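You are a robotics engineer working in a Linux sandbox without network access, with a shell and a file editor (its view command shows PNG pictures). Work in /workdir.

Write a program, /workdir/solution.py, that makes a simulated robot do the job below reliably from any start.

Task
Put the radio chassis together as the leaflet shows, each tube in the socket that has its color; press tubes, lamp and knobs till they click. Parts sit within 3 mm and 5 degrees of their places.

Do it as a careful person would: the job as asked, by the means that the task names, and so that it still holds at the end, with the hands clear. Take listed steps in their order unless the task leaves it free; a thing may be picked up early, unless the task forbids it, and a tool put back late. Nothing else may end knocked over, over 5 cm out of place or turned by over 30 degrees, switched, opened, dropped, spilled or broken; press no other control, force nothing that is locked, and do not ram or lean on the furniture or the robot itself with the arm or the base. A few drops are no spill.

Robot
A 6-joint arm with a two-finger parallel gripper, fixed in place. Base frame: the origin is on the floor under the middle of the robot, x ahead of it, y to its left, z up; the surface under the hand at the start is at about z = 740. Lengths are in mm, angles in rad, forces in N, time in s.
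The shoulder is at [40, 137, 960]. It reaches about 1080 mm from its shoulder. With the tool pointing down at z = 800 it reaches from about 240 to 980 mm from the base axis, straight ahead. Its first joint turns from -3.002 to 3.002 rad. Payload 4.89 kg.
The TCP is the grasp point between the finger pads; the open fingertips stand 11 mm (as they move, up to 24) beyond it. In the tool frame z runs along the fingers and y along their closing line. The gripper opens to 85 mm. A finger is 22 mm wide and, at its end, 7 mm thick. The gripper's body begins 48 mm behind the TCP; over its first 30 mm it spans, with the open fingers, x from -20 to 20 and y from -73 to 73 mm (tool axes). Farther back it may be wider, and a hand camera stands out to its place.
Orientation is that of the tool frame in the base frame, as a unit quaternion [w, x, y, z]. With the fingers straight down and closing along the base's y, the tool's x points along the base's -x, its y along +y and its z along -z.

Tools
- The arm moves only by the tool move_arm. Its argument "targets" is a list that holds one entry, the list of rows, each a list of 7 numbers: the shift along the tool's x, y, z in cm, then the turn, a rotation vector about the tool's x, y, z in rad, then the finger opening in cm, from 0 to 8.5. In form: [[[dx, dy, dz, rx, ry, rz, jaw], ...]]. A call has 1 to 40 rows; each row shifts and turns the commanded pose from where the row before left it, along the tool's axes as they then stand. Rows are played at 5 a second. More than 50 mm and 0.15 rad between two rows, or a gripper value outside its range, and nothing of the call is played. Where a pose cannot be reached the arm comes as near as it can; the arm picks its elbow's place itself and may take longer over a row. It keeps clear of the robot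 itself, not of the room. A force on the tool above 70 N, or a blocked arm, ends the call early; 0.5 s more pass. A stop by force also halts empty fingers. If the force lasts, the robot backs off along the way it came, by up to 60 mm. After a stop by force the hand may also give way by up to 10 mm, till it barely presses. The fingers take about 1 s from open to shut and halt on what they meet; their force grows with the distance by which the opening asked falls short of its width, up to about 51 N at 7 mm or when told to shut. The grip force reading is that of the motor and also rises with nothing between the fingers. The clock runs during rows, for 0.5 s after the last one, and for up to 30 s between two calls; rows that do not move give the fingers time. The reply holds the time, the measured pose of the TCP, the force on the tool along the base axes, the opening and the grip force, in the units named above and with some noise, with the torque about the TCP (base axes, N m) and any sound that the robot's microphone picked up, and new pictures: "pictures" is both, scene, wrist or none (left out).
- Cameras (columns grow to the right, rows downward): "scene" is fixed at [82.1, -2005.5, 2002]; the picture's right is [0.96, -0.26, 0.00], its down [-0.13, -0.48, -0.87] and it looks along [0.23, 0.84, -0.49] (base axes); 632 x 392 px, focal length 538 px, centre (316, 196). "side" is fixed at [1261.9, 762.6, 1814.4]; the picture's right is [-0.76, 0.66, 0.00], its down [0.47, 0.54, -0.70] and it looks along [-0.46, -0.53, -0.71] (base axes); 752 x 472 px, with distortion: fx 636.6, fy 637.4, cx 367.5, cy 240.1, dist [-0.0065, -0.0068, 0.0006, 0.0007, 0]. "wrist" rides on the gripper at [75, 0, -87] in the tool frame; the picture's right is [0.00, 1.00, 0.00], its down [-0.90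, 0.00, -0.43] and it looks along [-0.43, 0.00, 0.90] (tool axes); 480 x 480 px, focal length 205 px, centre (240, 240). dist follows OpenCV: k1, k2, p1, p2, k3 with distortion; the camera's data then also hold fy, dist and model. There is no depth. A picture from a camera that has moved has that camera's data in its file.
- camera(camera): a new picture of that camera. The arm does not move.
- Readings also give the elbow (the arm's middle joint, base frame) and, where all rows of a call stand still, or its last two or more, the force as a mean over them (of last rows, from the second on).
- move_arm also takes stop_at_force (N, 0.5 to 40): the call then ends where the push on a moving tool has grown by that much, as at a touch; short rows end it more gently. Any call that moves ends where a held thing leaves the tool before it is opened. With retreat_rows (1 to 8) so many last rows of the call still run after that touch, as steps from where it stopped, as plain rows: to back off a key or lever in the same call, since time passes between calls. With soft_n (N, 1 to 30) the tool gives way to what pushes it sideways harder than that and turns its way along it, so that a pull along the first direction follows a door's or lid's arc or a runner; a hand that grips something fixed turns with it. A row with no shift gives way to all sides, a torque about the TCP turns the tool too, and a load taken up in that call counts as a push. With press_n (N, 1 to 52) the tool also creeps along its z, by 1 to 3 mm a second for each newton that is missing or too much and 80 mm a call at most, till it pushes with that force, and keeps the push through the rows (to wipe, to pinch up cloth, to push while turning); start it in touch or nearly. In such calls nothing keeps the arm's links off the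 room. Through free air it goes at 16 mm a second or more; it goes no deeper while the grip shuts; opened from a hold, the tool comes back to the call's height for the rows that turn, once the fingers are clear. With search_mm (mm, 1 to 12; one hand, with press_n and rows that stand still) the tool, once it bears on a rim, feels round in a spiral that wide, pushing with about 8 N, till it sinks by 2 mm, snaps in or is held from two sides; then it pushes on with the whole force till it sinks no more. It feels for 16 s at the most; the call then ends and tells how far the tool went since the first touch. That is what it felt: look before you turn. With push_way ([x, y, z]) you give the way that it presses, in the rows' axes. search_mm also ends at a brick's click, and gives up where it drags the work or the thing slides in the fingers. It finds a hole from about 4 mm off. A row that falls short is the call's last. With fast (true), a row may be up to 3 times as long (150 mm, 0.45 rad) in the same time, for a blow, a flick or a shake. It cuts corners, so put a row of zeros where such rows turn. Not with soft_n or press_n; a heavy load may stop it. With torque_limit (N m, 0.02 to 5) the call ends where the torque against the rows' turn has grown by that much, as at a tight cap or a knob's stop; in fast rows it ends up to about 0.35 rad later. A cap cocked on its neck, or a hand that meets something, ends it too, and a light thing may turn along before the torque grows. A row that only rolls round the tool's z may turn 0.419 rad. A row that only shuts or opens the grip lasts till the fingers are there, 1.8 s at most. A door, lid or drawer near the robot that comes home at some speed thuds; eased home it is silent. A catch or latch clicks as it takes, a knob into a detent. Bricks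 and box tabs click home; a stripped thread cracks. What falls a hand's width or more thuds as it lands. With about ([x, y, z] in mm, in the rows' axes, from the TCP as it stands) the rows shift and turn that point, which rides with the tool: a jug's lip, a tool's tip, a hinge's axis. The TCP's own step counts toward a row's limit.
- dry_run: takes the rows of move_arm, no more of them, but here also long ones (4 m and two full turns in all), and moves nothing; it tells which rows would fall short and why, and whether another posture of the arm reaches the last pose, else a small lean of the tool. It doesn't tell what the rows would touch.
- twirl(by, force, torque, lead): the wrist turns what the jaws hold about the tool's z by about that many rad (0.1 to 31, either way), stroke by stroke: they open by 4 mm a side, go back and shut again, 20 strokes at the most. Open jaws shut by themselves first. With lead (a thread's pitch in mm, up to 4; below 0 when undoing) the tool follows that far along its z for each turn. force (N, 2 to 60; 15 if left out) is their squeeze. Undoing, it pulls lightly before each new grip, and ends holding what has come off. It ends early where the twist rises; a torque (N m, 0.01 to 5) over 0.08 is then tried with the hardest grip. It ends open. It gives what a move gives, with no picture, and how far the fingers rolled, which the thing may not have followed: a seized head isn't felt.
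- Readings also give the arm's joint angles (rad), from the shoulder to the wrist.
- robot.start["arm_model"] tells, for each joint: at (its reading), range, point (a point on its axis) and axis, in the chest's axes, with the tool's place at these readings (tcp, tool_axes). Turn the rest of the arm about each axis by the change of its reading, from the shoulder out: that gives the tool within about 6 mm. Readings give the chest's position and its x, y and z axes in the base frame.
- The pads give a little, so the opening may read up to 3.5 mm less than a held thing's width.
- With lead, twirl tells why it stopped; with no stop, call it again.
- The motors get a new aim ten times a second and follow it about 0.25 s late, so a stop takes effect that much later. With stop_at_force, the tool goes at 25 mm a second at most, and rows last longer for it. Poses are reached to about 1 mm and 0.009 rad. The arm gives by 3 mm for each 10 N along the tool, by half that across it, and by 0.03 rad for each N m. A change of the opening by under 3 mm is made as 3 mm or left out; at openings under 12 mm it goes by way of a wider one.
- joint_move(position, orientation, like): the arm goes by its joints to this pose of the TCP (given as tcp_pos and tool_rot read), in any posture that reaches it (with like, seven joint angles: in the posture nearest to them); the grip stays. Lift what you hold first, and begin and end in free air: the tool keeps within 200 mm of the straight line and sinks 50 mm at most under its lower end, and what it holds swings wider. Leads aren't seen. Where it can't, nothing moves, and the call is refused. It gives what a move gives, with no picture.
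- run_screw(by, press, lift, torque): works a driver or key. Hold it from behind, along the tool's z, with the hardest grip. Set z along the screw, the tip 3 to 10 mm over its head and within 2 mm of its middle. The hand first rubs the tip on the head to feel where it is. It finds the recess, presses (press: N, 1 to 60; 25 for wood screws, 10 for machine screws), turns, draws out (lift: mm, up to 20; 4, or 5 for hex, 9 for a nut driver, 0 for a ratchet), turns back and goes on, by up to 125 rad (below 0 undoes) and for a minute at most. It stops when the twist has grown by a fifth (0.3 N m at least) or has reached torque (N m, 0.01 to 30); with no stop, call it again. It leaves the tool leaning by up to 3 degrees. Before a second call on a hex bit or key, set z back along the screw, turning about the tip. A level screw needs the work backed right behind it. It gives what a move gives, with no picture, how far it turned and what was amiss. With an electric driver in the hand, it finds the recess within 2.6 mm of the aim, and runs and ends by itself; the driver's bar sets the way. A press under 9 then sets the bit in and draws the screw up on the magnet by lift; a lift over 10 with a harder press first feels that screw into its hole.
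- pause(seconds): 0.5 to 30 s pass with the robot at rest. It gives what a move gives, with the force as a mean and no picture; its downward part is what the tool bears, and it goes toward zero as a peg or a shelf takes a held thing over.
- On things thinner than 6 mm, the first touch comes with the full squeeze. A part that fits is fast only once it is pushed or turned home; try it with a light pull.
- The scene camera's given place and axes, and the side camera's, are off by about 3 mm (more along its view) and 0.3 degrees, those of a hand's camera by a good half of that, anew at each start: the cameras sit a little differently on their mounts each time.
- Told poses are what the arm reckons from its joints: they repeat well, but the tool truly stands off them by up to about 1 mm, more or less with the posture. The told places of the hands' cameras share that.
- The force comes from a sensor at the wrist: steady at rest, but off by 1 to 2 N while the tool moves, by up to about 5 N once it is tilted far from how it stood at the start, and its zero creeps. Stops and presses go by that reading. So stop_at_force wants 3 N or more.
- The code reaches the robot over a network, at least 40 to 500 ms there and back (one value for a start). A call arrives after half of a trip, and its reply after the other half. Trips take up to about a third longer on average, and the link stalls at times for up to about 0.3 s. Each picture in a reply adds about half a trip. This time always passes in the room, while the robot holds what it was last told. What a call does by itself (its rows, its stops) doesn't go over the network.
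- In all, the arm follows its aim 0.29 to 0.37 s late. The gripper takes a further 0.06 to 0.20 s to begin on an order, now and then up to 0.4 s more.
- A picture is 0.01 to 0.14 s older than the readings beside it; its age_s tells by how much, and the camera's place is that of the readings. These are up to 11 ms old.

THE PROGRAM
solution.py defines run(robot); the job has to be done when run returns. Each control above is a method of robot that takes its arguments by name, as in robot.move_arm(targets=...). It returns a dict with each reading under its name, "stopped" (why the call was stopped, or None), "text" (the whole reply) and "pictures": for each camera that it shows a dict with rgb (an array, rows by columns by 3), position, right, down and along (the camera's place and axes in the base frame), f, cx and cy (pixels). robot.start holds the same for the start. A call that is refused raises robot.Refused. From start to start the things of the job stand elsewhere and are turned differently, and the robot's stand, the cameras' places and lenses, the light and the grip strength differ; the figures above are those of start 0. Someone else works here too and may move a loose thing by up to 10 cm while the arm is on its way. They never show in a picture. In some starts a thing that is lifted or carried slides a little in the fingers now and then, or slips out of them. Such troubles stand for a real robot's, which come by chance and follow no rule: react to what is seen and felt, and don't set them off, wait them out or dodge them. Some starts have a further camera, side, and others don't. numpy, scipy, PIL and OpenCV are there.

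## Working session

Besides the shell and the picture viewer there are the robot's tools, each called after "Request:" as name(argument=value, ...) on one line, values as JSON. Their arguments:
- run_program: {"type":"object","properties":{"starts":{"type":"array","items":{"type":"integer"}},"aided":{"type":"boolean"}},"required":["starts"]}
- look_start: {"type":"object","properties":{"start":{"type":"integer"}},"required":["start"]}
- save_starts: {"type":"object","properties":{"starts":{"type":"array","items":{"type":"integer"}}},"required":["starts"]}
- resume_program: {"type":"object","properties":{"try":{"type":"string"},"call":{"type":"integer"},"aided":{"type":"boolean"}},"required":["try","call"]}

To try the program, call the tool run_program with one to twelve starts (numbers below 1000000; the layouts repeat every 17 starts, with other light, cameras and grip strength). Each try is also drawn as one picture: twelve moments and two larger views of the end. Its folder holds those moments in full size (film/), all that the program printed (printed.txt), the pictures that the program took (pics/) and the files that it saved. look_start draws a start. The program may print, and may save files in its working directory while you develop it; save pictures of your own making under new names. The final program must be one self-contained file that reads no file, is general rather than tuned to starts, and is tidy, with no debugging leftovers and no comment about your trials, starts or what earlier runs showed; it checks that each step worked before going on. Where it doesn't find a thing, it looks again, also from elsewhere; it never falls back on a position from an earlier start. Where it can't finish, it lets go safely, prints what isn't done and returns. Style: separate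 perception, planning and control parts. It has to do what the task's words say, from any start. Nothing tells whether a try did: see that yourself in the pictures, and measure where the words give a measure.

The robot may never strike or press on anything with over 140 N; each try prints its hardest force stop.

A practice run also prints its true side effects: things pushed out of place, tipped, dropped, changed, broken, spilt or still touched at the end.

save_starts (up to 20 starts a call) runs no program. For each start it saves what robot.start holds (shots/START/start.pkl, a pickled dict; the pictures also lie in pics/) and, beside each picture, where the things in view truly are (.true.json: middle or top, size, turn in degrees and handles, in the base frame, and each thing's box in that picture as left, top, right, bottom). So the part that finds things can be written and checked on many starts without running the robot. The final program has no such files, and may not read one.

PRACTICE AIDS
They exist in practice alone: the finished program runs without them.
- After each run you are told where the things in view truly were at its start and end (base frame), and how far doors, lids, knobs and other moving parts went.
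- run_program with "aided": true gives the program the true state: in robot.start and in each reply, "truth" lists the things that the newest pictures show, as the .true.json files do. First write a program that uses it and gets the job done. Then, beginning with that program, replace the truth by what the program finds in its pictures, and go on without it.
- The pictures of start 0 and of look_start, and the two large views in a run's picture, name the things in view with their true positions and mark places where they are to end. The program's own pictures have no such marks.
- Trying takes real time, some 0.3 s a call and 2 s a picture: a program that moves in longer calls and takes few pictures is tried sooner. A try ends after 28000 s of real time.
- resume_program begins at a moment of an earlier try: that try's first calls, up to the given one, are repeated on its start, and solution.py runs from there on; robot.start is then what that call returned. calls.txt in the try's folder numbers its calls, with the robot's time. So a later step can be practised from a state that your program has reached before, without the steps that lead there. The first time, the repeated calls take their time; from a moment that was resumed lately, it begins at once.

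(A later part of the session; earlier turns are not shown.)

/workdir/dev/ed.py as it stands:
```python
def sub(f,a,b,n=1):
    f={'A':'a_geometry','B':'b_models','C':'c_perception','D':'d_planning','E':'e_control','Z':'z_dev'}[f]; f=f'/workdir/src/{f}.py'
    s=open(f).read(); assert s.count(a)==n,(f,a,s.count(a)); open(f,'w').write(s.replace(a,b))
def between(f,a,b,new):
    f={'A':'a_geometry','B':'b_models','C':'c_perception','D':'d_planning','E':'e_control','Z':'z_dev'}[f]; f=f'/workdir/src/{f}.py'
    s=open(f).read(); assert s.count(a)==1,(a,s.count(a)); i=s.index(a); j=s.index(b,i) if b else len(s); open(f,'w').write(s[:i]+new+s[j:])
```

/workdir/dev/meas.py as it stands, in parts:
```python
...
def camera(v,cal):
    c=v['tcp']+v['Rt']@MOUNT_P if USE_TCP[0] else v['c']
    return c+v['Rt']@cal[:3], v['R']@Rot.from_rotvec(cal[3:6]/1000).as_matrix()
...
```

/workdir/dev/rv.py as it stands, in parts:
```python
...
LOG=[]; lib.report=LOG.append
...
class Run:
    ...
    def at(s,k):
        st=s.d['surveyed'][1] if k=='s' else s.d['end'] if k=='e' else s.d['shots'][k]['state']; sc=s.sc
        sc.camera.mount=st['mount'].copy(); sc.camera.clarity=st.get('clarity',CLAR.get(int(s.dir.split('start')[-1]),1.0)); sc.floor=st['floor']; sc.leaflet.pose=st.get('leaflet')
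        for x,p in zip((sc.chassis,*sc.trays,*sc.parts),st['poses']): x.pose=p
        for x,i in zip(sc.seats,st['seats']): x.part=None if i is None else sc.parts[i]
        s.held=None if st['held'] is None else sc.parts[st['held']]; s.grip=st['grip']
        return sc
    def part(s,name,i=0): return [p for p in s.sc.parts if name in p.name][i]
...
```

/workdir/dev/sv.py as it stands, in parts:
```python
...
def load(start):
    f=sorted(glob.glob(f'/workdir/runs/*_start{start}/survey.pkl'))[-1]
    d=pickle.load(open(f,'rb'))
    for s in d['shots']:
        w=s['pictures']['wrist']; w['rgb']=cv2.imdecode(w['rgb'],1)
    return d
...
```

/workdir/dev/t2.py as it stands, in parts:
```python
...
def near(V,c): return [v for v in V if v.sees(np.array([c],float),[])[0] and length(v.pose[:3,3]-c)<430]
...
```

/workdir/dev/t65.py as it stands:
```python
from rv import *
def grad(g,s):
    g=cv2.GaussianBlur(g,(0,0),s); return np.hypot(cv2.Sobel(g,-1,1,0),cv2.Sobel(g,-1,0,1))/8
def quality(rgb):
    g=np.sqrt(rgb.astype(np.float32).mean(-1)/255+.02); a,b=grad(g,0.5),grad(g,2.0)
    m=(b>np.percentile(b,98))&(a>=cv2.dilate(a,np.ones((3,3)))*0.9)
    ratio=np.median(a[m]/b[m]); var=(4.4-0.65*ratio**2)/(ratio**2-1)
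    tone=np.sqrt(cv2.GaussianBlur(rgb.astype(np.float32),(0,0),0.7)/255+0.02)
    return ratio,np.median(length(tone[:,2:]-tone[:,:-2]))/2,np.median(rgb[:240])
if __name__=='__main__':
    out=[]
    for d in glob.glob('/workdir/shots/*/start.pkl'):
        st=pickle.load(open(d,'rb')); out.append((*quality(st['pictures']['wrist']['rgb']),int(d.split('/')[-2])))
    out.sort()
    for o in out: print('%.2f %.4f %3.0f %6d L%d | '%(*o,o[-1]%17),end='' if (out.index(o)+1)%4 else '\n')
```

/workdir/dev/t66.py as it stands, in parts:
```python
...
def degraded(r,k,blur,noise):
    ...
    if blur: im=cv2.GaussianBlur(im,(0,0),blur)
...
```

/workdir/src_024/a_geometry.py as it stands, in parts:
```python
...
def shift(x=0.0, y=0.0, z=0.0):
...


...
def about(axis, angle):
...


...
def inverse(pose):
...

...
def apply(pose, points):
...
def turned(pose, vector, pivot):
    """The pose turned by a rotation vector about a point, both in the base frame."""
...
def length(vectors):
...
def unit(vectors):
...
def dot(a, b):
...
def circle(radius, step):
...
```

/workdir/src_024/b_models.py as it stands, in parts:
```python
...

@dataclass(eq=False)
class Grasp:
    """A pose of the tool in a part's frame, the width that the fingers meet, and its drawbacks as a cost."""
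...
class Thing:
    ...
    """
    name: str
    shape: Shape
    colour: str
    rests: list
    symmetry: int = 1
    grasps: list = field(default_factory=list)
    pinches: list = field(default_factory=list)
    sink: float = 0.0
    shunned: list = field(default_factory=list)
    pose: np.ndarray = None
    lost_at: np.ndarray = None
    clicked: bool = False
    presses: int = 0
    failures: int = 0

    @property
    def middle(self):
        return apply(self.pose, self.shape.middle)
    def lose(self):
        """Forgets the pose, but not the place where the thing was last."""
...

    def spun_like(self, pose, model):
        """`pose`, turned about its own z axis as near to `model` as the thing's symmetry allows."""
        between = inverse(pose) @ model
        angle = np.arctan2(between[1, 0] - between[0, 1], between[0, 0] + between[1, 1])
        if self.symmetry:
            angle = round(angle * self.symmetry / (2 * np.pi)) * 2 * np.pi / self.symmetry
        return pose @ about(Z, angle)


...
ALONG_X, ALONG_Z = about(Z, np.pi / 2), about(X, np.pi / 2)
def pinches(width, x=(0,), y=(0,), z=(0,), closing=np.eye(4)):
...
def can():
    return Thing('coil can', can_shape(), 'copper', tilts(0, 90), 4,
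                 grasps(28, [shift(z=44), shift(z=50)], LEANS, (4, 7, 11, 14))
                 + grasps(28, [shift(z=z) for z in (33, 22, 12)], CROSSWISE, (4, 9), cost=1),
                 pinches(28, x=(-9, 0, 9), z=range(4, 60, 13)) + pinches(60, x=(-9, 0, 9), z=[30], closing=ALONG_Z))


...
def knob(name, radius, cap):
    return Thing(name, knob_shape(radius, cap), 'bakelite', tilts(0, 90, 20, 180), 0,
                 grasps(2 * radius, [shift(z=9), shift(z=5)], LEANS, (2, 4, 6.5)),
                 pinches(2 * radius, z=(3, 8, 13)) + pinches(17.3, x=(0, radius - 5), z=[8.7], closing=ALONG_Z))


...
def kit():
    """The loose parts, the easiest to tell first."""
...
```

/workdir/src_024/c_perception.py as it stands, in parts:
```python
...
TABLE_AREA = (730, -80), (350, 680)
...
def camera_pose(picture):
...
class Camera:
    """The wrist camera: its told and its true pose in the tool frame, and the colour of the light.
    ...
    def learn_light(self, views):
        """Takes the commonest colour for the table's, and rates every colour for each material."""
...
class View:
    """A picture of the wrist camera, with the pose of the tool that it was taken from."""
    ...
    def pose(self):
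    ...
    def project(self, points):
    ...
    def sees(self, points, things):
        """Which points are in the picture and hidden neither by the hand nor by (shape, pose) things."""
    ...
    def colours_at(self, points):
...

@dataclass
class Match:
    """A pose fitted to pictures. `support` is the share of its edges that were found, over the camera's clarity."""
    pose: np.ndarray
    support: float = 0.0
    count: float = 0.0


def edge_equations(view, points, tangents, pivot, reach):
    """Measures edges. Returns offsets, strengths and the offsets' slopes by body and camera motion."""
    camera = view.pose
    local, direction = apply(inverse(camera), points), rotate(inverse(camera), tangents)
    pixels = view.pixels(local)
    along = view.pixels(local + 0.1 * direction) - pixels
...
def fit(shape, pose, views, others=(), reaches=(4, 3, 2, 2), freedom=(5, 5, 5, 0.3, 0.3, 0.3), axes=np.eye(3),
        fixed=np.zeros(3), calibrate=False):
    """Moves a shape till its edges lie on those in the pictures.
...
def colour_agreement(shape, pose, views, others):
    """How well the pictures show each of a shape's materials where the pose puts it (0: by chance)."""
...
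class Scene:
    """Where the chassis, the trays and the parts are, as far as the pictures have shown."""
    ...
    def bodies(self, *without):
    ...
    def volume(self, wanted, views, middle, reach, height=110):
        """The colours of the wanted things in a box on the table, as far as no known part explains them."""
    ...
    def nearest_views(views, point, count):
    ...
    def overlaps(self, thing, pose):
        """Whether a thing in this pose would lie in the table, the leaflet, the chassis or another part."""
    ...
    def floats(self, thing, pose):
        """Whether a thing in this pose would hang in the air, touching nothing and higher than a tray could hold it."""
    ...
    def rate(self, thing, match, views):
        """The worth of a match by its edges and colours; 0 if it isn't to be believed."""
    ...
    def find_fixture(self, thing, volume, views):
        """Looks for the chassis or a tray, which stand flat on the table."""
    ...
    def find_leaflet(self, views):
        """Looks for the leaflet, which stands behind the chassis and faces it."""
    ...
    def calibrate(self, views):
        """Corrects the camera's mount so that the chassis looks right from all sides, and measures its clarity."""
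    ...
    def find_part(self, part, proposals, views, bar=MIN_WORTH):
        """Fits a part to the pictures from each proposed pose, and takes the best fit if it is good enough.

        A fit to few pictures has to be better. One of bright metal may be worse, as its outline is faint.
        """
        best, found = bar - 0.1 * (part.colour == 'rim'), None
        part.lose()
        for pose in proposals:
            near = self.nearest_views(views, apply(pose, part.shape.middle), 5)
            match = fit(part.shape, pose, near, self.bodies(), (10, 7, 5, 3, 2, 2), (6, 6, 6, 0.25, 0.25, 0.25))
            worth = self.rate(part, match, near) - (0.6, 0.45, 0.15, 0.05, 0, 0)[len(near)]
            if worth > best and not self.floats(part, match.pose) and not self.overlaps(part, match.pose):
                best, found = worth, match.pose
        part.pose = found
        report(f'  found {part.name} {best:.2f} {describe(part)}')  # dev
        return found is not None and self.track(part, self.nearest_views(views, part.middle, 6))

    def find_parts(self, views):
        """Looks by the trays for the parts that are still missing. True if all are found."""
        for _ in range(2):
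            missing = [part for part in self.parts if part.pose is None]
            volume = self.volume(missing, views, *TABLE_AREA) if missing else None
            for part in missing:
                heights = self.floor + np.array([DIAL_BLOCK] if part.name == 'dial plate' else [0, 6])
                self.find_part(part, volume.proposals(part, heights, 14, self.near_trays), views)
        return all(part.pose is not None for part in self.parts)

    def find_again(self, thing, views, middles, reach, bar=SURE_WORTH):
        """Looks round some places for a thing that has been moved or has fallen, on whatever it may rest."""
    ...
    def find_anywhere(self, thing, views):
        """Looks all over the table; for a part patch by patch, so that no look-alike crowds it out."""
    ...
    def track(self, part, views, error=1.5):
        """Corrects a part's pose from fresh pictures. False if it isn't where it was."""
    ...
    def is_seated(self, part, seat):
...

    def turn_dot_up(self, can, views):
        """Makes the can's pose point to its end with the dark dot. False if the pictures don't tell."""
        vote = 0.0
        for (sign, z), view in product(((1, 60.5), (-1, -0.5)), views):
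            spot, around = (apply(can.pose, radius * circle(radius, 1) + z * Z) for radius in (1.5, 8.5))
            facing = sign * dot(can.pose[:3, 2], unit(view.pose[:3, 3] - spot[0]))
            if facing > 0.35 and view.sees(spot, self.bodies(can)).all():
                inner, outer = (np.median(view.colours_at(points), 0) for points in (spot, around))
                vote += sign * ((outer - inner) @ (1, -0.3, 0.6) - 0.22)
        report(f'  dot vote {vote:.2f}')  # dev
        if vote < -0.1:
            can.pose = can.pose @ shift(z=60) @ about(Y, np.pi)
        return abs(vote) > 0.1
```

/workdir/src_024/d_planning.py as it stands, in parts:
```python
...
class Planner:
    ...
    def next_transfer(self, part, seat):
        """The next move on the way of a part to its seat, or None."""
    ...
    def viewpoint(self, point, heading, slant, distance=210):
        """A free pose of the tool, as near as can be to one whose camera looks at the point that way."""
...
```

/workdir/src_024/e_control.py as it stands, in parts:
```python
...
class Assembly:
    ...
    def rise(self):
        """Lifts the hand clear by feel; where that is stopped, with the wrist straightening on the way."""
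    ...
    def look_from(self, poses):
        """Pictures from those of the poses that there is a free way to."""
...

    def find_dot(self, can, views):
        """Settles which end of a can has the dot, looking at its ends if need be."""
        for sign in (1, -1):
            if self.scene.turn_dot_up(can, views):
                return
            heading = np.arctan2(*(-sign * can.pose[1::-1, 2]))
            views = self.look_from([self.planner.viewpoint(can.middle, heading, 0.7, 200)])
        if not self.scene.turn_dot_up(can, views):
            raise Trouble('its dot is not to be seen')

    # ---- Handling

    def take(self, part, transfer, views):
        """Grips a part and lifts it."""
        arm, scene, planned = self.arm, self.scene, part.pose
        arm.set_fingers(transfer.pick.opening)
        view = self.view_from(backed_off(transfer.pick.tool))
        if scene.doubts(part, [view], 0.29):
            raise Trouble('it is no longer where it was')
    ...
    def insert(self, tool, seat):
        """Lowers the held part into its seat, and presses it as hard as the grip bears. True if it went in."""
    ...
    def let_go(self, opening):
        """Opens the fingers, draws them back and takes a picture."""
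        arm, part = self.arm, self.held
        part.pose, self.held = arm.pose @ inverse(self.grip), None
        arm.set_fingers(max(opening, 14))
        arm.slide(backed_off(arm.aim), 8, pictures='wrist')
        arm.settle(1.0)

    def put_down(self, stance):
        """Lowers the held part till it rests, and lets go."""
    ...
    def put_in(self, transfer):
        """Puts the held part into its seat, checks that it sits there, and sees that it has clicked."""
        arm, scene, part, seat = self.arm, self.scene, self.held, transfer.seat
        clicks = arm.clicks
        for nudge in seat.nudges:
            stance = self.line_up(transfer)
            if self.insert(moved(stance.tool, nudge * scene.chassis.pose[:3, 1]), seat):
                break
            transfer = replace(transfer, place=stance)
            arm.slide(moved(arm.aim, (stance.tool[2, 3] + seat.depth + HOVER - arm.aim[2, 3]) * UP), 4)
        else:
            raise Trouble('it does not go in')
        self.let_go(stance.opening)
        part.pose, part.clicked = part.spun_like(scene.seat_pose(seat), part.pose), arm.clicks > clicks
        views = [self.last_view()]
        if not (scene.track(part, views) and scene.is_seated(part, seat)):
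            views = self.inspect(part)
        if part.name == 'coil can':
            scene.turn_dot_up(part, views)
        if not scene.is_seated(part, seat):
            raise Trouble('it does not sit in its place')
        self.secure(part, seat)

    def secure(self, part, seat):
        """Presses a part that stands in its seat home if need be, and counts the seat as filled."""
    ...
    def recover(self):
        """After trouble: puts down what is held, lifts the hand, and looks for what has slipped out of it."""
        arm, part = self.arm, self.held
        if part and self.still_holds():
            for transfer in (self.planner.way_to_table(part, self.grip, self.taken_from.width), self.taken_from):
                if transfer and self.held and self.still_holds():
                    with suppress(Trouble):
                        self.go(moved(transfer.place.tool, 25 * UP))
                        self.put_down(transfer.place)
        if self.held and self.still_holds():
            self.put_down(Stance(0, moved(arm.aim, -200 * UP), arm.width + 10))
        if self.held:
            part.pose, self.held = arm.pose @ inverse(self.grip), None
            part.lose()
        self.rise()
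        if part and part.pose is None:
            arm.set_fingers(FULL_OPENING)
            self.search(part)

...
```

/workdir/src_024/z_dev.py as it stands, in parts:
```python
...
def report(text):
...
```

```bash
cd /workdir/dev && cat > t60.py <<'EOF'
import pickle,numpy as np,cv2
np.set_printoptions(suppress=True,precision=2,linewidth=170)
R=pickle.load(open('knobends.pkl','rb'))
for s in (1,-1):
    S=[r for r in R if r['sign']==s]; print(s,len(S))
    for a,b,n in ((0,2,'in-out'),(1,2,'mid-out')):
        D=np.array([r['cols'][a]-r['cols'][b] for r in S]); print(n,np.percentile(D,[0,2,10,50,90,98,100],axis=0).T)
    D=np.array([r['cols'][0]-r['table'] for r in S]); print('in-table',np.percentile(D,[0,2,10,50,90,98,100],axis=0).T)
f=lambda r:(r['cols'][0]-r['cols'][2])@(0,-1,0.4)
rows=[]
for s in (1,-1):
    S=sorted([r for r in R if r['sign']==s],key=f); S=S[:60]+S[60::15][:20] if s==1 else S[::-1][:60]
    ims=[]
    for r in S:
        im=(255*(r['im'][...,::-1]/255)**0.7).astype(np.uint8).copy(); cv2.putText(im,'%.2f'%f(r),(1,9),0,0.33,(0,255,255)); cv2.putText(im,'%.1f'%r['facing'],(1,62),0,0.33,(255,255,255)); ims.append(im)
    while len(ims)%20: ims.append(np.zeros((64,64,3),np.uint8))
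    rows+=[np.hstack(ims[i:i+20]) for i in range(0,len(ims),20)]+[np.zeros((12,1280,3),np.uint8)]
cv2.imwrite('/workdir/v.png',np.vstack(rows))
EOF
python t60.py
```

```text
1 424
in-out [[-0.23 -0.18 -0.15 -0.06  0.04  0.12  0.21]
 [-1.04 -0.99 -0.91 -0.77 -0.5   0.    0.22]
 [-0.77 -0.03  0.24  0.44  0.74  0.88  1.01]]
mid-out [[-0.25 -0.22 -0.19 -0.08  0.05  0.12  0.19]
 [-0.82 -0.78 -0.71 -0.53 -0.3  -0.    0.15]
 [-0.3  -0.08  0.12  0.45  0.65  0.93  1.04]]
in-table [[-0.47  0.15  0.28  0.34  0.38  0.39  0.54]
 [-1.19 -1.09 -1.01 -0.87 -0.51 -0.04  0.14]
 [-1.37 -1.11 -0.97 -0.71 -0.02  0.34  0.63]]
-1 25
in-out [[-0.44 -0.42 -0.37 -0.28 -0.04  0.11  0.21]
 [-0.07 -0.05  0.19  0.45  0.5   0.51  0.51]
 [-1.19 -1.18 -1.14 -0.97  0.05  0.46  0.46]]
mid-out [[-0.14 -0.11 -0.08 -0.04  0.    0.06  0.1 ]
 [-0.05 -0.04  0.02  0.11  0.16  0.2   0.23]
 [-0.19 -0.19 -0.16 -0.05  0.04  0.06  0.07]]
in-table [[ 0.07  0.07  0.09  0.21  0.32  0.42  0.49]
 [-0.03 -0.02  0.1   0.38  0.43  0.43  0.43]
 [-2.6  -2.6  -2.57 -2.43 -1.3  -0.74 -0.48]]
```

View /workdir/v.png

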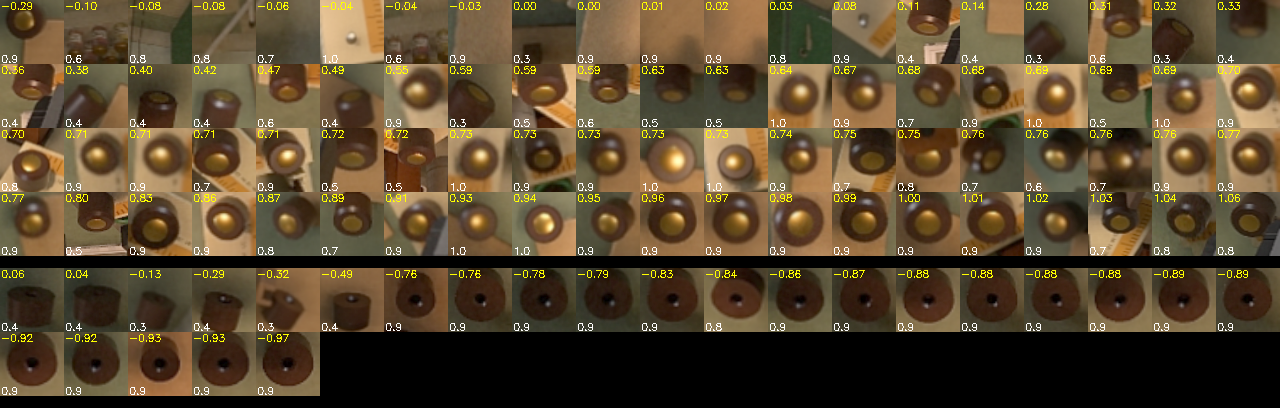

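```bash
cd /workdir && cat > /tmp/e2.py <<'EOF'
import sys
sys.path.insert(0,'dev')
from ed import *
sub('B','''@dataclass(eq=False)
class Thing:''','''@dataclass
class Mark:
    """A spot in the middle of a part's upper end, which tells that end from the lower one.

    Its colour less that of a ring of this radius round it, weighted with `contrast`, comes to over `bar`.
    """
    radius: float
    contrast: tuple
    bar: float


@dataclass(eq=False)
class Thing:''')
sub('B','''    sink: float = 0.0
    shunned''','''    sink: float = 0.0
    mark: Mark = None
    shunned''')
sub('B','''pinches(60, x=(-9, 0, 9), z=[30], closing=ALONG_Z))''','''pinches(60, x=(-9, 0, 9), z=[30], closing=ALONG_Z),
                 mark=Mark(8.5, (-1, 0.3, -0.6), 0.22))''')
sub('B','''z=[8.7], closing=ALONG_Z))''','''z=[8.7], closing=ALONG_Z),
                 mark=Mark(0.75 * radius, (0, -1, 0.4), 0.15))''')
s=open('src/c_perception.py').read(); i=s.index('    def turn_dot_up')
s=s[:i]+'''    def turn_mark_up(self, part, views):
        """Makes a part's pose point to its marked end. False if the pictures don't tell."""
        mark, height, vote = part.mark, 2 * part.shape.middle[2], 0.0
        for (sign, z), view in product(((1, height - 0.3), (-1, -0.3)), views):
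            spot, around = (apply(part.pose, radius * circle(radius, 1) + z * Z) for radius in (1.5, mark.radius))
            facing = sign * dot(part.pose[:3, 2], unit(view.pose[:3, 3] - spot[0]))
            if facing > 0.35 and view.sees(spot, self.bodies(part)).all():
                inner, outer = (np.median(view.colours_at(points), 0) for points in (spot, around))
                vote += sign * ((inner - outer) @ mark.contrast - mark.bar)
        report(f'  mark vote {part.name} {vote:.2f}')  # dev
        if vote < -0.1:
            part.pose = part.pose @ shift(z=height - 0.6) @ about(Y, np.pi)
        return abs(vote) > 0.1
'''
open('src/c_perception.py','w').write(s)
EOF
python /tmp/e2.py; cd dev; cat t66.py | head -30; python - <<'EOF'
from lib import *
for p in kit(): print(p.name, p.shape.middle, p.shape.cloud[:,2].min(), p.shape.cloud[:,2].max())
EOF
```

```text
"""true and false single-view supports under degradation and with changed edge filters"""
from rv import *
from t65 import quality
def degraded(r,k,blur,noise):
    s=dict(r.d['shots'][k]); w=dict(s['pictures']['wrist']); im=cv2.imdecode(w['rgb'],1).astype(np.float32)
    if blur: im=cv2.GaussianBlur(im,(0,0),blur)
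    if noise: im=im+np.random.default_rng(k).normal(0,1,im.shape)*noise*np.sqrt(im/60+0.3)
    w['rgb']=np.clip(im+.5,0,255).astype(np.uint8); s['pictures']={'wrist':w}; return s
def cases(r,ks):
    first=list(r.d['surveyed'][1]['poses'][3:]); out=[]
    for k in ks:
        sc=r.at(min(k+1,r.n-1)); eye=r.view(k).pose[:3,3]; r.cache.pop(k)
        for i,p in enumerate(sc.parts):
            if p.pose is None or p is r.held: continue
            seat=[s for s in sc.seats if s.name==p.name][0]
            alts=[(True,p.pose)]+[(False,q) for q in (first[i],sc.seat_pose(seat)) if q is not None and all(length(apply(q,p.shape.middle)-o.middle)>25 for o in sc.parts if o.pose is not None)]
            for t,q in alts:
                if length(eye-apply(q,p.shape.middle))<260+2*p.shape.radius: out.append((k,t,p,q,sc.bodies(p)))
    return out
def evaluate(r,C,blur=0,noise=0,View=View):
    res=[]; last=None
    for k,t,p,q,oth in C:
        if k!=last: v=View(degraded(r,k,blur,noise),r.sc.camera); last=k
        s=p.shape.radius; m=fit(p.shape,q,[v],oth,(3,2),(1.5,)*3+(2/s,)*3)
        if m.count>=max(s,20): res.append((t,m.support,length(apply(m.pose,p.shape.middle)-apply(q,p.shape.middle))))
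    res=np.array(res); T,F=res[res[:,0]==1],res[res[:,0]==0]
    return f'true {np.percentile(T[:,1],[2,10,50,90])} false {np.percentile(F[:,1],[10,50,90,98])} wrong order {100*(T[:,1,None]<F[:,1]).mean():.2f}% move {np.percentile(T[:,2],[50,90])} n {len(T)},{len(F)} q {np.array(quality(v.rgb))*(1,100,0)}'
def prepared(name,step=3,top=999):
    r=Run(name); n=r.d['surveyed'][0]; return r,cases(r,range(n,min(r.n-1,top),step))
if __name__=='__main__':
dial plate [0.  0.  2.6] 0.0 5.2
speaker [12.85  0.   42.  ] 0.0 84.0
coil can [ 0.   0.  30.5] 0.6 60.4
coil can [ 0.   0.  30.5] 0.6 60.4
capacitor [-0.    0.   32.75] 0.0 65.5
red tube [-0.07  0.   38.78] 0.0 77.55905404354803
green tube [-0.07  0.   32.97] 0.0 65.93718895479836
gold tube [-0.07  0.   38.78] 0.0 77.55905404354803
white tube [ 0.    0.   42.78] 0.0 85.56269822500632
black tube [-0.    0.   44.78] 0.0 89.56269822500632
lamp [-0.04  0.   14.75] 0.0 29.5
large knob [-0.04  0.    8.8 ] 0.0 17.6
small knob [0.  0.  8.8] 0.0 17.6
small knob [0.  0.  8.8] 0.0 17.6
shield [ 0.  0. 29.] 0.0 58.0
shield [ 0.  0. 29.] 0.0 58.0
```

Request:
save_starts(starts=[3009,3010,3011,3013,3014,3015,3024,3025])

```text
shots/3009: start.pkl, pics/000_scene.true.json, pics/000_wrist.true.json, pics/000_side.true.json
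shots/3010: start.pkl, pics/000_scene.true.json, pics/000_wrist.true.json, pics/000_side.true.json
shots/3011: start.pkl, pics/000_scene.true.json, pics/000_wrist.true.json, pics/000_side.true.json
shots/3013: start.pkl, pics/000_scene.true.json, pics/000_wrist.true.json, pics/000_side.true.json
shots/3014: start.pkl, pics/000_scene.true.json, pics/000_wrist.true.json, pics/000_side.true.json
shots/3015: start.pkl, pics/000_scene.true.json, pics/000_wrist.true.json, pics/000_side.true.json
shots/3024: start.pkl, pics/000_scene.true.json, pics/000_wrist.true.json, pics/000_side.true.json
shots/3025: start.pkl, pics/000_scene.true.json, pics/000_wrist.true.json, pics/000_side.true.json
```

```bash
cd /workdir && cat > /tmp/e3.py <<'EOF'
import sys
sys.path.insert(0,'dev')
from ed import *
s=open('src/e_control.py').read()
i=s.index('    def find_dot(self'); j=s.index('    # ---- Handling')
s=s[:i]+'''    def tell_ends(self, part, views):
        """Settles which end of a marked part is the upper one, looking at its ends if need be. False if it can't."""
        for sign in (1, -1):
            if part.mark is None or self.scene.turn_mark_up(part, views):
                return True
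            heading = np.arctan2(*(-sign * part.pose[1::-1, 2]))
            views = self.look_from([self.planner.viewpoint(part.middle, heading, 0.7, 200)])
        return self.scene.turn_mark_up(part, views)

'''+s[j:]
open('src/e_control.py','w').write(s)
sub('E','''        if part.name == 'coil can':
            scene.turn_dot_up(part, views)
        if not scene.is_seated(part, seat):''','''        if not (self.tell_ends(part, views) and scene.is_seated(part, seat)):''')
sub('E','''            if part.name == 'coil can':
                self.find_dot(part, views)
            if scene.is_seated(part, seat):
                return self.secure(part, seat)
            transfer = self.planner.next_transfer(part, seat)
''','''            told = self.tell_ends(part, views)
            if told and scene.is_seated(part, seat):
                return self.secure(part, seat)
            transfer = self.planner.next_transfer(part, seat) if told else None
''')
EOF
python /tmp/e3.py; cd dev; cat > pv.py <<'EOF'
"""views from the pics of a run of the final build"""
from rv import *
import json,os
def pic_replies(name,opening=85):
    d=glob.glob(f'/workdir/runs/{name}')[0]; s=int(d.split('start')[-1]); st=pickle.load(open(f'/workdir/shots/{s}/start.pkl','rb')); told=Camera(st).told; out={}
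    for f in sorted(glob.glob(d+'/pics/*_wrist.json'))[1:]:
        w=json.load(open(f)); w['rgb']=cv2.imread(f[:-4]+'png')[...,::-1].copy(); T=camera_pose(w)@inverse(told)
        out[int(os.path.basename(f).split('_')[0])]=dict(pictures={'wrist':w},tcp_pos=T[:3,3],gripper_width=opening)
    return st,out
def survey_of(st,replies):
    sc=Scene(st); V=[View(r,sc.camera) for r in replies]; N=len(V)
    sc.camera.learn_light(V[:9]); sc.find_anywhere(sc.chassis,V[:9]); sc.calibrate(V[:N-14]); sc.find_leaflet(V[:N-14])
    vol=sc.volume(sc.trays,V[:N-14],*TABLE_AREA,40)
    for tr in sc.trays: sc.find_fixture(tr,vol,V[:N-14])
    sc.find_parts(V); return sc,V
def flip(p,pose):
    return turned(pose,np.pi*pose[:3,1],apply(pose,p.shape.middle))
def margins(sc,V):
    out=[]
    for p in sc.parts:
        if p.pose is None: out.append((p.name,None)); continue
        pose=p.pose; p.pose=None; near=sc.nearest_views(V,apply(pose,p.shape.middle),5); w=[]
        alts=[pose,flip(p,pose)]
        if p.name in('dial plate','speaker'): alts[1]=turned(pose,np.pi*pose[:3,2],apply(pose,(0,0,0)))
        for q in alts:
            m=fit(p.shape,q,near,sc.bodies(),(10,7,5,3,2,2),(6,6,6,.25,.25,.25)); w.append(m.support+0.1*colour_agreement(p.shape,m.pose,near,sc.bodies()))
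        p.pose=pose; out.append((p.name,round(w[0]-w[1],2),round(pose[2,2],1)))
    return out
EOF
cat > t72.py <<'EOF'
from pv import *
from t66 import degraded
import collections
M=collections.defaultdict(list)
for name in sys.argv[1:]:
    if os.path.exists(f'/workdir/runs/{name}/views.pkl'):
        r=Run(name); N=r.d['surveyed'][0]; sc=r.at('s'); V=[r.view(k) for k in range(N)]
    else:
        st,R=pic_replies(name); sc,V=survey_of(st,list(R.values())[:30])
    m=margins(sc,V)
    for e in m:
        if e[1] is not None: M[e[0].split()[-1]].append(e[1])
    LOG.clear(); votes=[]
    for p in sc.parts:
        if p.mark and p.pose is not None:
            u=p.pose[2,2]; sc.turn_mark_up(p,sc.nearest_views(V,p.middle,2)); votes.append((round(u,1),LOG[-1].split()[-1]))
    print(name,'%.2f'%sc.camera.clarity,[e for e in m if e[1] is None or (e[1]<0.12 and e[0] not in('shield','coil can'))],votes,flush=True)
for k,v in M.items(): print(k,np.percentile(v,[0,10,50]))
EOF
(python t72.py 025_start3010 025_start3011 025_start3013 025_start3015 024_start3009 024_start3014 024_start3024 024_start3025 > o0.txt 2>&1 &) ; time python t72.py $(cd ../runs; ls -d 015* 019* 020* 023*) ; sleep 60; cat o0.txt
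```

```text
015_start324 0.85 [('large knob', np.float64(0.09), np.float64(1.0))] [(np.float64(1.0), '1.34'), (np.float64(0.0), '0.00'), (np.float64(1.0), '1.46'), (np.float64(1.0), '1.40'), (np.float64(0.9), '1.33')]
015_start329 0.85 [] [(np.float64(1.0), '1.22'), (np.float64(1.0), '1.03'), (np.float64(1.0), '1.04'), (np.float64(1.0), '1.49'), (np.float64(1.0), '1.11')]
015_start333 0.90 [] [(np.float64(1.0), '1.11'), (np.float64(1.0), '1.18'), (np.float64(1.0), '1.52'), (np.float64(1.0), '1.29'), (np.float64(0.9), '1.68')]
015_start337 1.00 [] [(np.float64(1.0), '1.37'), (np.float64(-0.0), '0.00'), (np.float64(1.0), '1.56'), (np.float64(1.0), '1.62'), (np.float64(1.0), '1.21')]
019_start413 1.00 [] [(np.float64(0.0), '0.00'), (np.float64(1.0), '1.46'), (np.float64(1.0), '1.79'), (np.float64(1.0), '1.88'), (np.float64(1.0), '1.58')]
019_start417 1.00 [('small knob', np.float64(0.1), np.float64(1.0))] [(np.float64(1.0), '1.47'), (np.float64(1.0), '1.34'), (np.float64(1.0), '1.74'), (np.float64(1.0), '1.71'), (np.float64(1.0), '1.76')]
019_start419 1.00 [] [(np.float64(0.0), '0.00'), (np.float64(1.0), '1.37'), (np.float64(1.0), '1.01'), (np.float64(0.9), '1.27'), (np.float64(1.0), '1.35')]
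019_start424 1.00 [('capacitor', np.float64(0.11), np.float64(1.0))] [(np.float64(1.0), '1.34'), (np.float64(1.0), '1.23'), (np.float64(1.0), '1.49'), (np.float64(0.9), '1.60'), (np.float64(0.9), '1.47')]
020_start513 1.00 [] [(np.float64(1.0), '1.15'), (np.float64(-0.0), '0.00'), (np.float64(1.0), '1.72'), (np.float64(0.9), '1.77'), (np.float64(1.0), '1.63')]
020_start517 1.00 [] [(np.float64(1.0), '1.52'), (np.float64(1.0), '1.38'), (np.float64(1.0), '1.65'), (np.float64(1.0), '1.43'), (np.float64(0.9), '1.57')]
020_start518 0.70 [('capacitor', np.float64(0.06), np.float64(1.0)), ('lamp', np.float64(0.08), np.float64(0.0))] [(np.float64(0.0), '0.00'), (np.float64(1.0), '0.93'), (np.float64(1.0), '1.40'), (np.float64(1.0), '1.21'), (np.float64(1.0), '1.39')]
020_start522 1.00 [] [(np.float64(1.0), '1.36'), (np.float64(1.0), '1.50'), (np.float64(1.0), '1.51'), (np.float64(1.0), '1.13'), (np.float64(1.0), '1.71')]
023_start11 0.68 [('large knob', np.float64(0.1), np.float64(1.0)), ('small knob', np.float64(0.04), np.float64(1.0))] [(np.float64(0.0), '0.00'), (np.float64(1.0), '1.16'), (np.float64(1.0), '1.00'), (np.float64(0.9), '1.09'), (np.float64(1.0), '1.07')]
023_start2015 0.80 [('capacitor', np.float64(0.11), np.float64(1.0))] [(np.float64(1.0), '1.12'), (np.float64(1.0), '0.90'), (np.float64(1.0), '1.53'), (np.float64(1.0), '1.32'), (np.float64(1.0), '1.53')]
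023_start2019 0.75 [] [(np.float64(0.0), '0.00'), (np.float64(1.0), '1.24'), (np.float64(1.0), '1.63'), (np.float64(1.0), '1.47'), (np.float64(1.0), '1.23')]
023_start518 0.71 [('capacitor', np.float64(0.06), np.float64(1.0))] [(np.float64(0.0), '0.27'), (np.float64(1.0), '1.05'), (np.float64(1.0), '1.44'), (np.float64(1.0), '0.96'), (np.float64(1.0), '1.67')]
plate [0.47 0.47 0.5 ]
speaker [0.35 0.36 0.43]
can [-0.09 -0.07 -0.04]
capacitor [0.06 0.08 0.13]
tube [0.35 0.41 0.48]
lamp [0.08 0.37 0.47]
knob [0.04 0.12 0.15]
shield [-0.01  0.    0.  ]
025_start3010 0.72 [('capacitor', np.float64(0.11), np.float64(1.0)), ('large knob', np.float64(0.04), np.float64(1.0))] [(np.float64(0.0), '0.00'), (np.float64(1.0), '1.10'), (np.float64(1.0), '1.43'), (np.float64(1.0), '1.47'), (np.float64(1.0), '1.37')]
025_start3011 0.98 [('capacitor', np.float64(0.09), np.float64(1.0)), ('small knob', np.float64(0.11), np.float64(1.0))] [(np.float64(1.0), '1.33'), (np.float64(1.0), '1.48'), (np.float64(0.9), '1.63'), (np.float64(1.0), '1.11'), (np.float64(1.0), '1.42')]
real	0m47.553s
user	0m44.492s
sys	0m1.574s
```

```bash
cd /workdir/dev && cat o0.txt | cut -c1-150; cat > t73.py <<'EOF'
from rv import *
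from t66 import degraded
ims=[]
for d in sorted(glob.glob('/workdir/runs/*/views.pkl')):
    name=d.split('/')[-2]; r=Run(name)
    if not r.d.get('surveyed'): continue
    N=r.d['surveyed'][0]; sc=r.at('s'); p=r.part('capacitor')
    if p.pose is None or abs(p.pose[2,2])>0.7: continue
    pose=p.pose; p.pose=None; mid=apply(pose,p.shape.middle); out=[]
    for b,n in ((0,0),(0.9,2)):
        V=[View(degraded(r,k,b,n),sc.camera) for k in range(N)]; near=sc.nearest_views(V,mid,5); f=turned(pose,np.pi*pose[:3,1],mid)
        for q in (pose,f,f@shift(z=-7)):
            m=fit(p.shape,q,near,sc.bodies(),(10,7,5,3,2,2),(6,6,6,.25,.25,.25))
            out.append('%.2f/%.2f/%+.0f'%(m.support,colour_agreement(p.shape,m.pose,near,sc.bodies()),dot(apply(m.pose,p.shape.middle)-mid,pose[:3,2])))
        out.append('|')
        if not b: ims.append(np.hstack([cv2.getRectSubPix(cv2.resize(v.rgb,None,fx=2,fy=2,interpolation=cv2.INTER_CUBIC),(160,160),tuple(map(float,2*v.project(mid)))) for v in near[:4]]))
    print(name,' '.join(out),flush=True)
ims=ims[:10]
if len(ims)%2: ims.append(0*ims[0])
cv2.imwrite('/workdir/v.png',(255*(np.vstack([np.hstack(ims[i:i+2]) for i in range(0,len(ims),2)])[...,::-1]/255)**0.75).astype(np.uint8))
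EOF
python t73.py
```

```text
025_start3010 0.72 [('capacitor', np.float64(0.11), np.float64(1.0)), ('large knob', np.float64(0.04), np.float64(1.0))] [(np.float64(0.0), '0.00'), (
025_start3011 0.98 [('capacitor', np.float64(0.09), np.float64(1.0)), ('small knob', np.float64(0.11), np.float64(1.0))] [(np.float64(1.0), '1.33'), (
025_start3013 0.92 [('capacitor', np.float64(0.08), np.float64(1.0))] [(np.float64(1.0), '1.23'), (np.float64(1.0), '0.86'), (np.float64(1.0), '1.77')Traceback (most recent call last):
  File "/workdir/dev/t73.py", line 20, in <module>
    cv2.imwrite('/workdir/v.png',(255*(np.vstack([np.hstack(ims[i:i+2]) for i in range(0,len(ims),2)])[...,::-1]/255)**0.75).astype(np.uint8))
                                       ~~~~~~~~~^^^^^^^^^^^^^^^^^^^^^^^^^^^^^^^^^^^^^^^^^^^^^^^^^^^^^^
    return _nx.concatenate(arrs, 0, dtype=dtype, casting=casting)
           ~~~~~~~~~~~~~~~^^^^^^^^^^^^^^^^^^^^^^^^^^^^^^^^^^^^^^^
ValueError: need at least one array to concatenate
```

View /workdir/v.png

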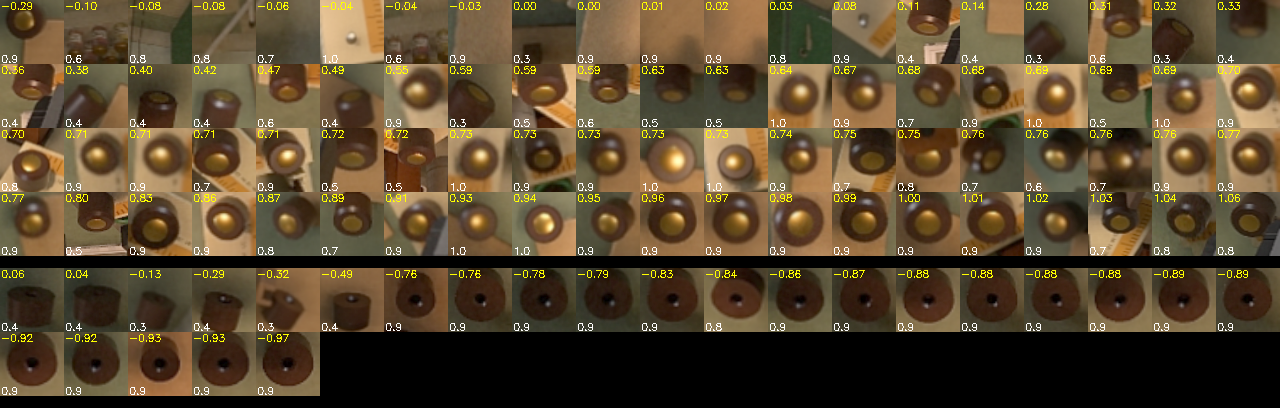

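```bash
cd /workdir/dev && cat > t73.py <<'EOF'
from rv import *
from t66 import degraded
ims=[]
for d in sorted(glob.glob('/workdir/runs/*/views.pkl')):
    name=d.split('/')[-2]; r=Run(name)
    if not r.d.get('surveyed'): continue
    N=r.d['surveyed'][0]; p=r.part('capacitor'); last=None
    for k in range(N,r.n):
        sc=r.at(k)
        if p.pose is None or r.held is p or p.pose[2,2]>0.7: continue
        if last is not None and length(last-p.middle)<20: continue
        pose=p.pose; last=mid=p.middle; p.pose=None; out=[]
        for b,n in ((0,0),(0.9,2)):
            V=[View(degraded(r,j,b,n),sc.camera) for j in range(k-5,k+1)]; near=sc.nearest_views(V,mid,5); f=turned(pose,np.pi*pose[:3,1],mid)
            if not near: break
            for q in (pose,f,f@shift(z=-7)):
                m=fit(p.shape,q,near,sc.bodies(),(10,7,5,3,2,2),(6,6,6,.25,.25,.25))
                out.append('%.2f/%.2f/%+.0f'%(m.support,colour_agreement(p.shape,m.pose,near,sc.bodies()),dot(apply(m.pose,p.shape.middle)-mid,pose[:3,2])))
            out.append('|')
            if not b: ims.append(np.hstack([cv2.getRectSubPix(cv2.resize(v.rgb,None,fx=2,fy=2,interpolation=cv2.INTER_CUBIC),(160,160),tuple(map(float,2*v.project(mid)))) for v in (near*4)[:4]]))
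        print(name,k,'%.1f'%pose[2,2],' '.join(out),flush=True)
ims=ims[:10]
if len(ims)%2: ims.append(0*ims[0])
cv2.imwrite('/workdir/v.png',(255*(np.vstack([np.hstack(ims[i:i+2]) for i in range(0,len(ims),2)])[...,::-1]/255)**0.75).astype(np.uint8))
EOF
python t73.py
```

```text
015_start329 38 -0.0 0.84/1.88/-0 0.63/1.28/-0 0.68/1.85/+7 | 0.67/1.82/-0 0.53/1.22/-0 0.56/1.80/+7 |
015_start337 64 -0.0 0.71/1.89/-0 0.56/1.19/-1 0.50/1.67/+4 | 0.58/1.91/-0 0.45/1.20/-1 0.46/1.65/+6 |
019_start413 38 -0.0 0.61/1.60/+0 0.46/0.88/-1 0.49/1.54/+7 | 0.53/1.63/+0 0.38/0.89/-1 0.44/1.53/+7 |
019_start413 42 -0.0 0.45/1.63/-1 0.39/1.31/-2 0.36/1.41/+7 | 0.35/1.60/-3 0.34/1.34/-2 0.31/1.41/+7 |
019_start417 38 -0.1 0.66/2.00/-0 0.53/1.13/-1 0.53/1.72/+7 | 0.48/1.98/-0 0.41/1.12/-1 0.39/1.69/+7 |
019_start417 42 -0.0 0.31/0.60/-0 0.31/0.32/-3 0.26/0.39/+7 | 0.25/0.61/-0 0.24/0.36/-2 0.19/0.39/+7 |
```

View /workdir/v.png

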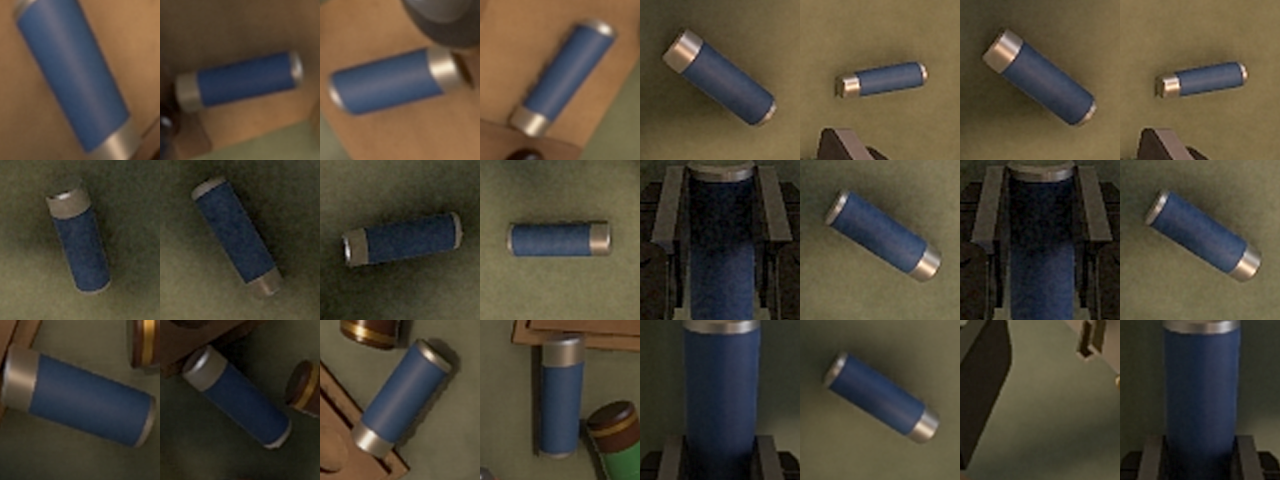

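```bash
cd /workdir && cat > /tmp/e4.py <<'EOF'
import sys
sys.path.insert(0,'dev')
from ed import *
sub('B','''    def spun_like(self, pose, model):''','''    def flipped(self, pose):
        """`pose`, turned end for end."""
        return pose @ shift(z=2 * self.shape.points[:, 2].mean()) @ about(Y, np.pi)

    def spun_like(self, pose, model):''')
sub('C','''        A fit to few pictures has to be better. One of bright metal may be worse, as its outline is faint.
        """''','''        A fit to few pictures has to be better. One of bright metal may be worse, as its outline is faint.
        Unless the best fit stands upright, it is tried end for end as well.
        """''')
sub('C','''        for pose in proposals:
            near = self.nearest_views(views, apply(pose, part.shape.middle), 5)
            match = fit(part.shape, pose, near, self.bodies(), (10, 7, 5, 3, 2, 2), (6, 6, 6, 0.25, 0.25, 0.25))
            worth = self.rate(part, match, near) - (0.6, 0.45, 0.15, 0.05, 0, 0)[len(near)]
            if worth > best and not self.floats(part, match.pose) and not self.overlaps(part, match.pose):
                best, found = worth, match.pose
''','''        for _ in range(2):
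            for pose in proposals:
                near = self.nearest_views(views, apply(pose, part.shape.middle), 5)
                match = fit(part.shape, pose, near, self.bodies(), (10, 7, 5, 3, 2, 2), (6, 6, 6, 0.25, 0.25, 0.25))
                worth = self.rate(part, match, near) - (0.6, 0.45, 0.15, 0.05, 0, 0)[len(near)]
                if worth > best and not self.floats(part, match.pose) and not self.overlaps(part, match.pose):
                    best, found = worth, match.pose
            proposals = [] if found is None or found[2, 2] > 0.7 else part.flipped(found) @ shift(z=(-5, 0, 5))
''')
s=open('src/c_perception.py').read(); i=s.index('    def turn_mark_up')
s=s[:i]+'''    def turn_mark_up(self, part, views):
        """Makes a part's pose point to its marked end. False if the pictures don't tell."""
        mark, top, vote = part.mark, (2 * part.shape.middle[2] - 0.5) * Z, 0.0
        for (sign, pose), view in product(((1, part.pose), (-1, part.flipped(part.pose))), views):
            spot, around = (apply(pose, radius * circle(radius, 1) + top) for radius in (1.5, mark.radius))
            if dot(pose[:3, 2], unit(view.pose[:3, 3] - spot[0])) > 0.35 and view.sees(spot, self.bodies(part)).all():
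                inner, outer = (np.median(view.colours_at(points), 0) for points in (spot, around))
                vote += sign * ((inner - outer) @ mark.contrast - mark.bar)
        report(f'  mark vote {part.name} {vote:.2f}')  # dev
        if vote < -0.1:
            part.pose = part.flipped(part.pose)
        return abs(vote) > 0.1
'''
open('src/c_perception.py','w').write(s)
sub('E','''"""After trouble: puts down what is held, lifts the hand, and looks for what has slipped out of it."""''','''"""After trouble: puts down what is held, lifts the hand, and finds that part afresh."""''')
sub('E','''            part.pose, self.held = arm.pose @ inverse(self.grip), None
            part.lose()
        self.rise()
        if part and part.pose is None:
''','''            part.pose, self.held = arm.pose @ inverse(self.grip), None
        if part:
            part.lose()
        self.rise()
        if part:
''')
EOF
python /tmp/e4.py; sed -n '/def recover/,/The job/p' src/e_control.py; cat dev/o0.txt | cut -c1-170; cd dev; python - <<'EOF'
from lib import *
for p in kit(): print(p.name, round(2*p.shape.points[:,2].mean(),1))
EOF
```

```text
    def recover(self):
        """After trouble: puts down what is held, lifts the hand, and finds that part afresh."""
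        arm, part = self.arm, self.held
        if part and self.still_holds():
            for transfer in (self.planner.way_to_table(part, self.grip, self.taken_from.width), self.taken_from):
                if transfer and self.held and self.still_holds():
                    with suppress(Trouble):
                        self.go(moved(transfer.place.tool, 25 * UP))
                        self.put_down(transfer.place)
        if self.held and self.still_holds():
            self.put_down(Stance(0, moved(arm.aim, -200 * UP), arm.width + 10))
        if self.held:
            part.pose, self.held = arm.pose @ inverse(self.grip), None
        if part:
            part.lose()
        self.rise()
        if part:
            arm.set_fingers(FULL_OPENING)
            self.search(part)

    # ---- The job
025_start3010 0.72 [('capacitor', np.float64(0.11), np.float64(1.0)), ('large knob', np.float64(0.04), np.float64(1.0))] [(np.float64(0.0), '0.00'), (np.float64(1.0), '1.
025_start3011 0.98 [('capacitor', np.float64(0.09), np.float64(1.0)), ('small knob', np.float64(0.11), np.float64(1.0))] [(np.float64(1.0), '1.33'), (np.float64(1.0), '1.
025_start3013 0.92 [('capacitor', np.float64(0.08), np.float64(1.0))] [(np.float64(1.0), '1.23'), (np.float64(1.0), '0.86'), (np.float64(1.0), '1.77'), (np.float64(1.0), 
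025_start3015 1.00 [('small knob', np.float64(0.1), np.float64(1.0))] [(np.float64(1.0), '1.46'), (np.float64(1.0), '1.31'), (np.float64(1.0), '0.84'), (np.float64(1.0), 
024_start3009 0.93 [('capacitor', np.float64(0.11), np.float64(1.0))] [(np.float64(1.0), '1.42'), (np.float64(1.0), '1.40'), (np.float64(1.0), '1.78'), (np.float64(0.9), 
dial plate 5.3
speaker 83.1
coil can 61.2
coil can 61.2
capacitor 63.9
red tube 71.7
green tube 58.5
gold tube 71.7
white tube 80.7
black tube 84.8
lamp 31.7
large knob 17.3
small knob 17.3
small knob 17.3
shield 58.0
shield 58.0
```

```bash
cd /workdir && python - <<'EOF'
import sys
sys.path.insert(0,'dev')
from ed import *
sub('B','2 * self.shape.points[:, 2].mean()','2 * np.median(self.shape.points[:, 2])')
EOF
cd dev; cat > t74.py <<'EOF'
"""mark votes from right and flipped starting poses in the inspection pictures of recorded runs"""
from rv import *
from t66 import degraded
import collections,re
print([(p.name,round(2*np.median(p.shape.points[:,2]),1)) for p in kit()])
res=collections.defaultdict(list)
for d in sorted(glob.glob('/workdir/runs/*/views.pkl')):
    name=d.split('/')[-2]; r=Run(name); k=0
    if not r.d.get('surveyed'): continue
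    for l in open(r.dir+'/log.txt'):
        if l.strip().startswith('view '): k=int(l.split()[1])
        m=re.match(r'PLAN (coil can|\w+ knob) \[(.*?)\]',l)
        if not m or k+1>=r.n: continue
        mid=np.array(m[2].split(),float); sc=r.at(k+1)
        c=[p for p in sc.parts if p.name==m[1] and p.pose is not None and length(p.middle-mid)<3]
        if not c: continue
        p=c[0]; true=p.pose
        for b,n in ((0,0),(0.8,2)):
            V=[View(degraded(r,j,b,n),sc.camera) for j in (k-1,k)]
            for fl in (0,1):
                p.pose=p.flipped(true) if fl else true; sc.track(p,V,2.5); before=dot(p.pose[:3,2],true[:3,2]); told=sc.turn_mark_up(p,V); v=float(LOG[-1].split()[-1])*np.sign(before)
                res[m[1].split()[-1],'lying' if abs(true[2,2])<0.7 else 'upright',b,fl].append(v)
                if v<0.1 and (v!=0 or abs(true[2,2])>.7): print(name,k,m[1],'%.1f'%true[2,2],b,fl,v)
for key in sorted(res): v=np.array(res[key]); print(key,len(v),'zero',(v==0).sum(),np.percentile(v[v!=0],[0,10,50]))
EOF
time python t74.py
```

```text
[('dial plate', np.float64(5.0)), ('speaker', np.float64(81.9)), ('coil can', np.float64(59.8)), ('coil can', np.float64(59.8)), ('capacitor', np.float64(63.3)), ('red tube', np.float64(71.0)), ('green tube', np.float64(60.9)), ('gold tube', np.float64(71.0)), ('white tube', np.float64(84.2)), ('black tube', np.float64(89.4)), ('lamp', np.float64(33.1)), ('large knob', np.float64(15.2)), ('small knob', np.float64(15.2)), ('small knob', np.float64(15.2)), ('shield', np.float64(58.0)), ('shield', np.float64(58.0))]
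015_start329 485 small knob 0.1 0.8 1 0.04
('can', 'lying', 0, 0) 59 zero 1 [0.17 0.21 0.43]
('can', 'lying', 0, 1) 59 zero 1 [0.17 0.21 0.42]
('can', 'lying', 0.8, 0) 59 zero 1 [0.13 0.21 0.33]
('can', 'lying', 0.8, 1) 59 zero 1 [0.13 0.21 0.31]
('can', 'upright', 0, 0) 51 zero 0 [0.43 1.15 1.41]
('can', 'upright', 0, 1) 51 zero 0 [0.43 1.16 1.39]
('can', 'upright', 0.8, 0) 51 zero 0 [0.43 1.01 1.25]
('can', 'upright', 0.8, 1) 51 zero 0 [0.43 1.01 1.22]
('knob', 'lying', 0, 0) 16 zero 5 [0.27 0.28 0.35]
('knob', 'lying', 0, 1) 16 zero 6 [0.13 0.21 0.39]
('knob', 'lying', 0.8, 0) 16 zero 5 [0.22 0.22 0.3 ]
('knob', 'lying', 0.8, 1) 16 zero 6 [0.04 0.14 0.32]
('knob', 'upright', 0, 0) 83 zero 0 [0.47 1.39 1.66]
('knob', 'upright', 0, 1) 83 zero 0 [0.46 1.4  1.67]
('knob', 'upright', 0.8, 0) 83 zero 0 [0.44 1.26 1.57]
('knob', 'upright', 0.8, 1) 83 zero 0 [0.4  1.26 1.57]
real	0m52.097s
user	0m49.976s
sys	0m0.809s
```

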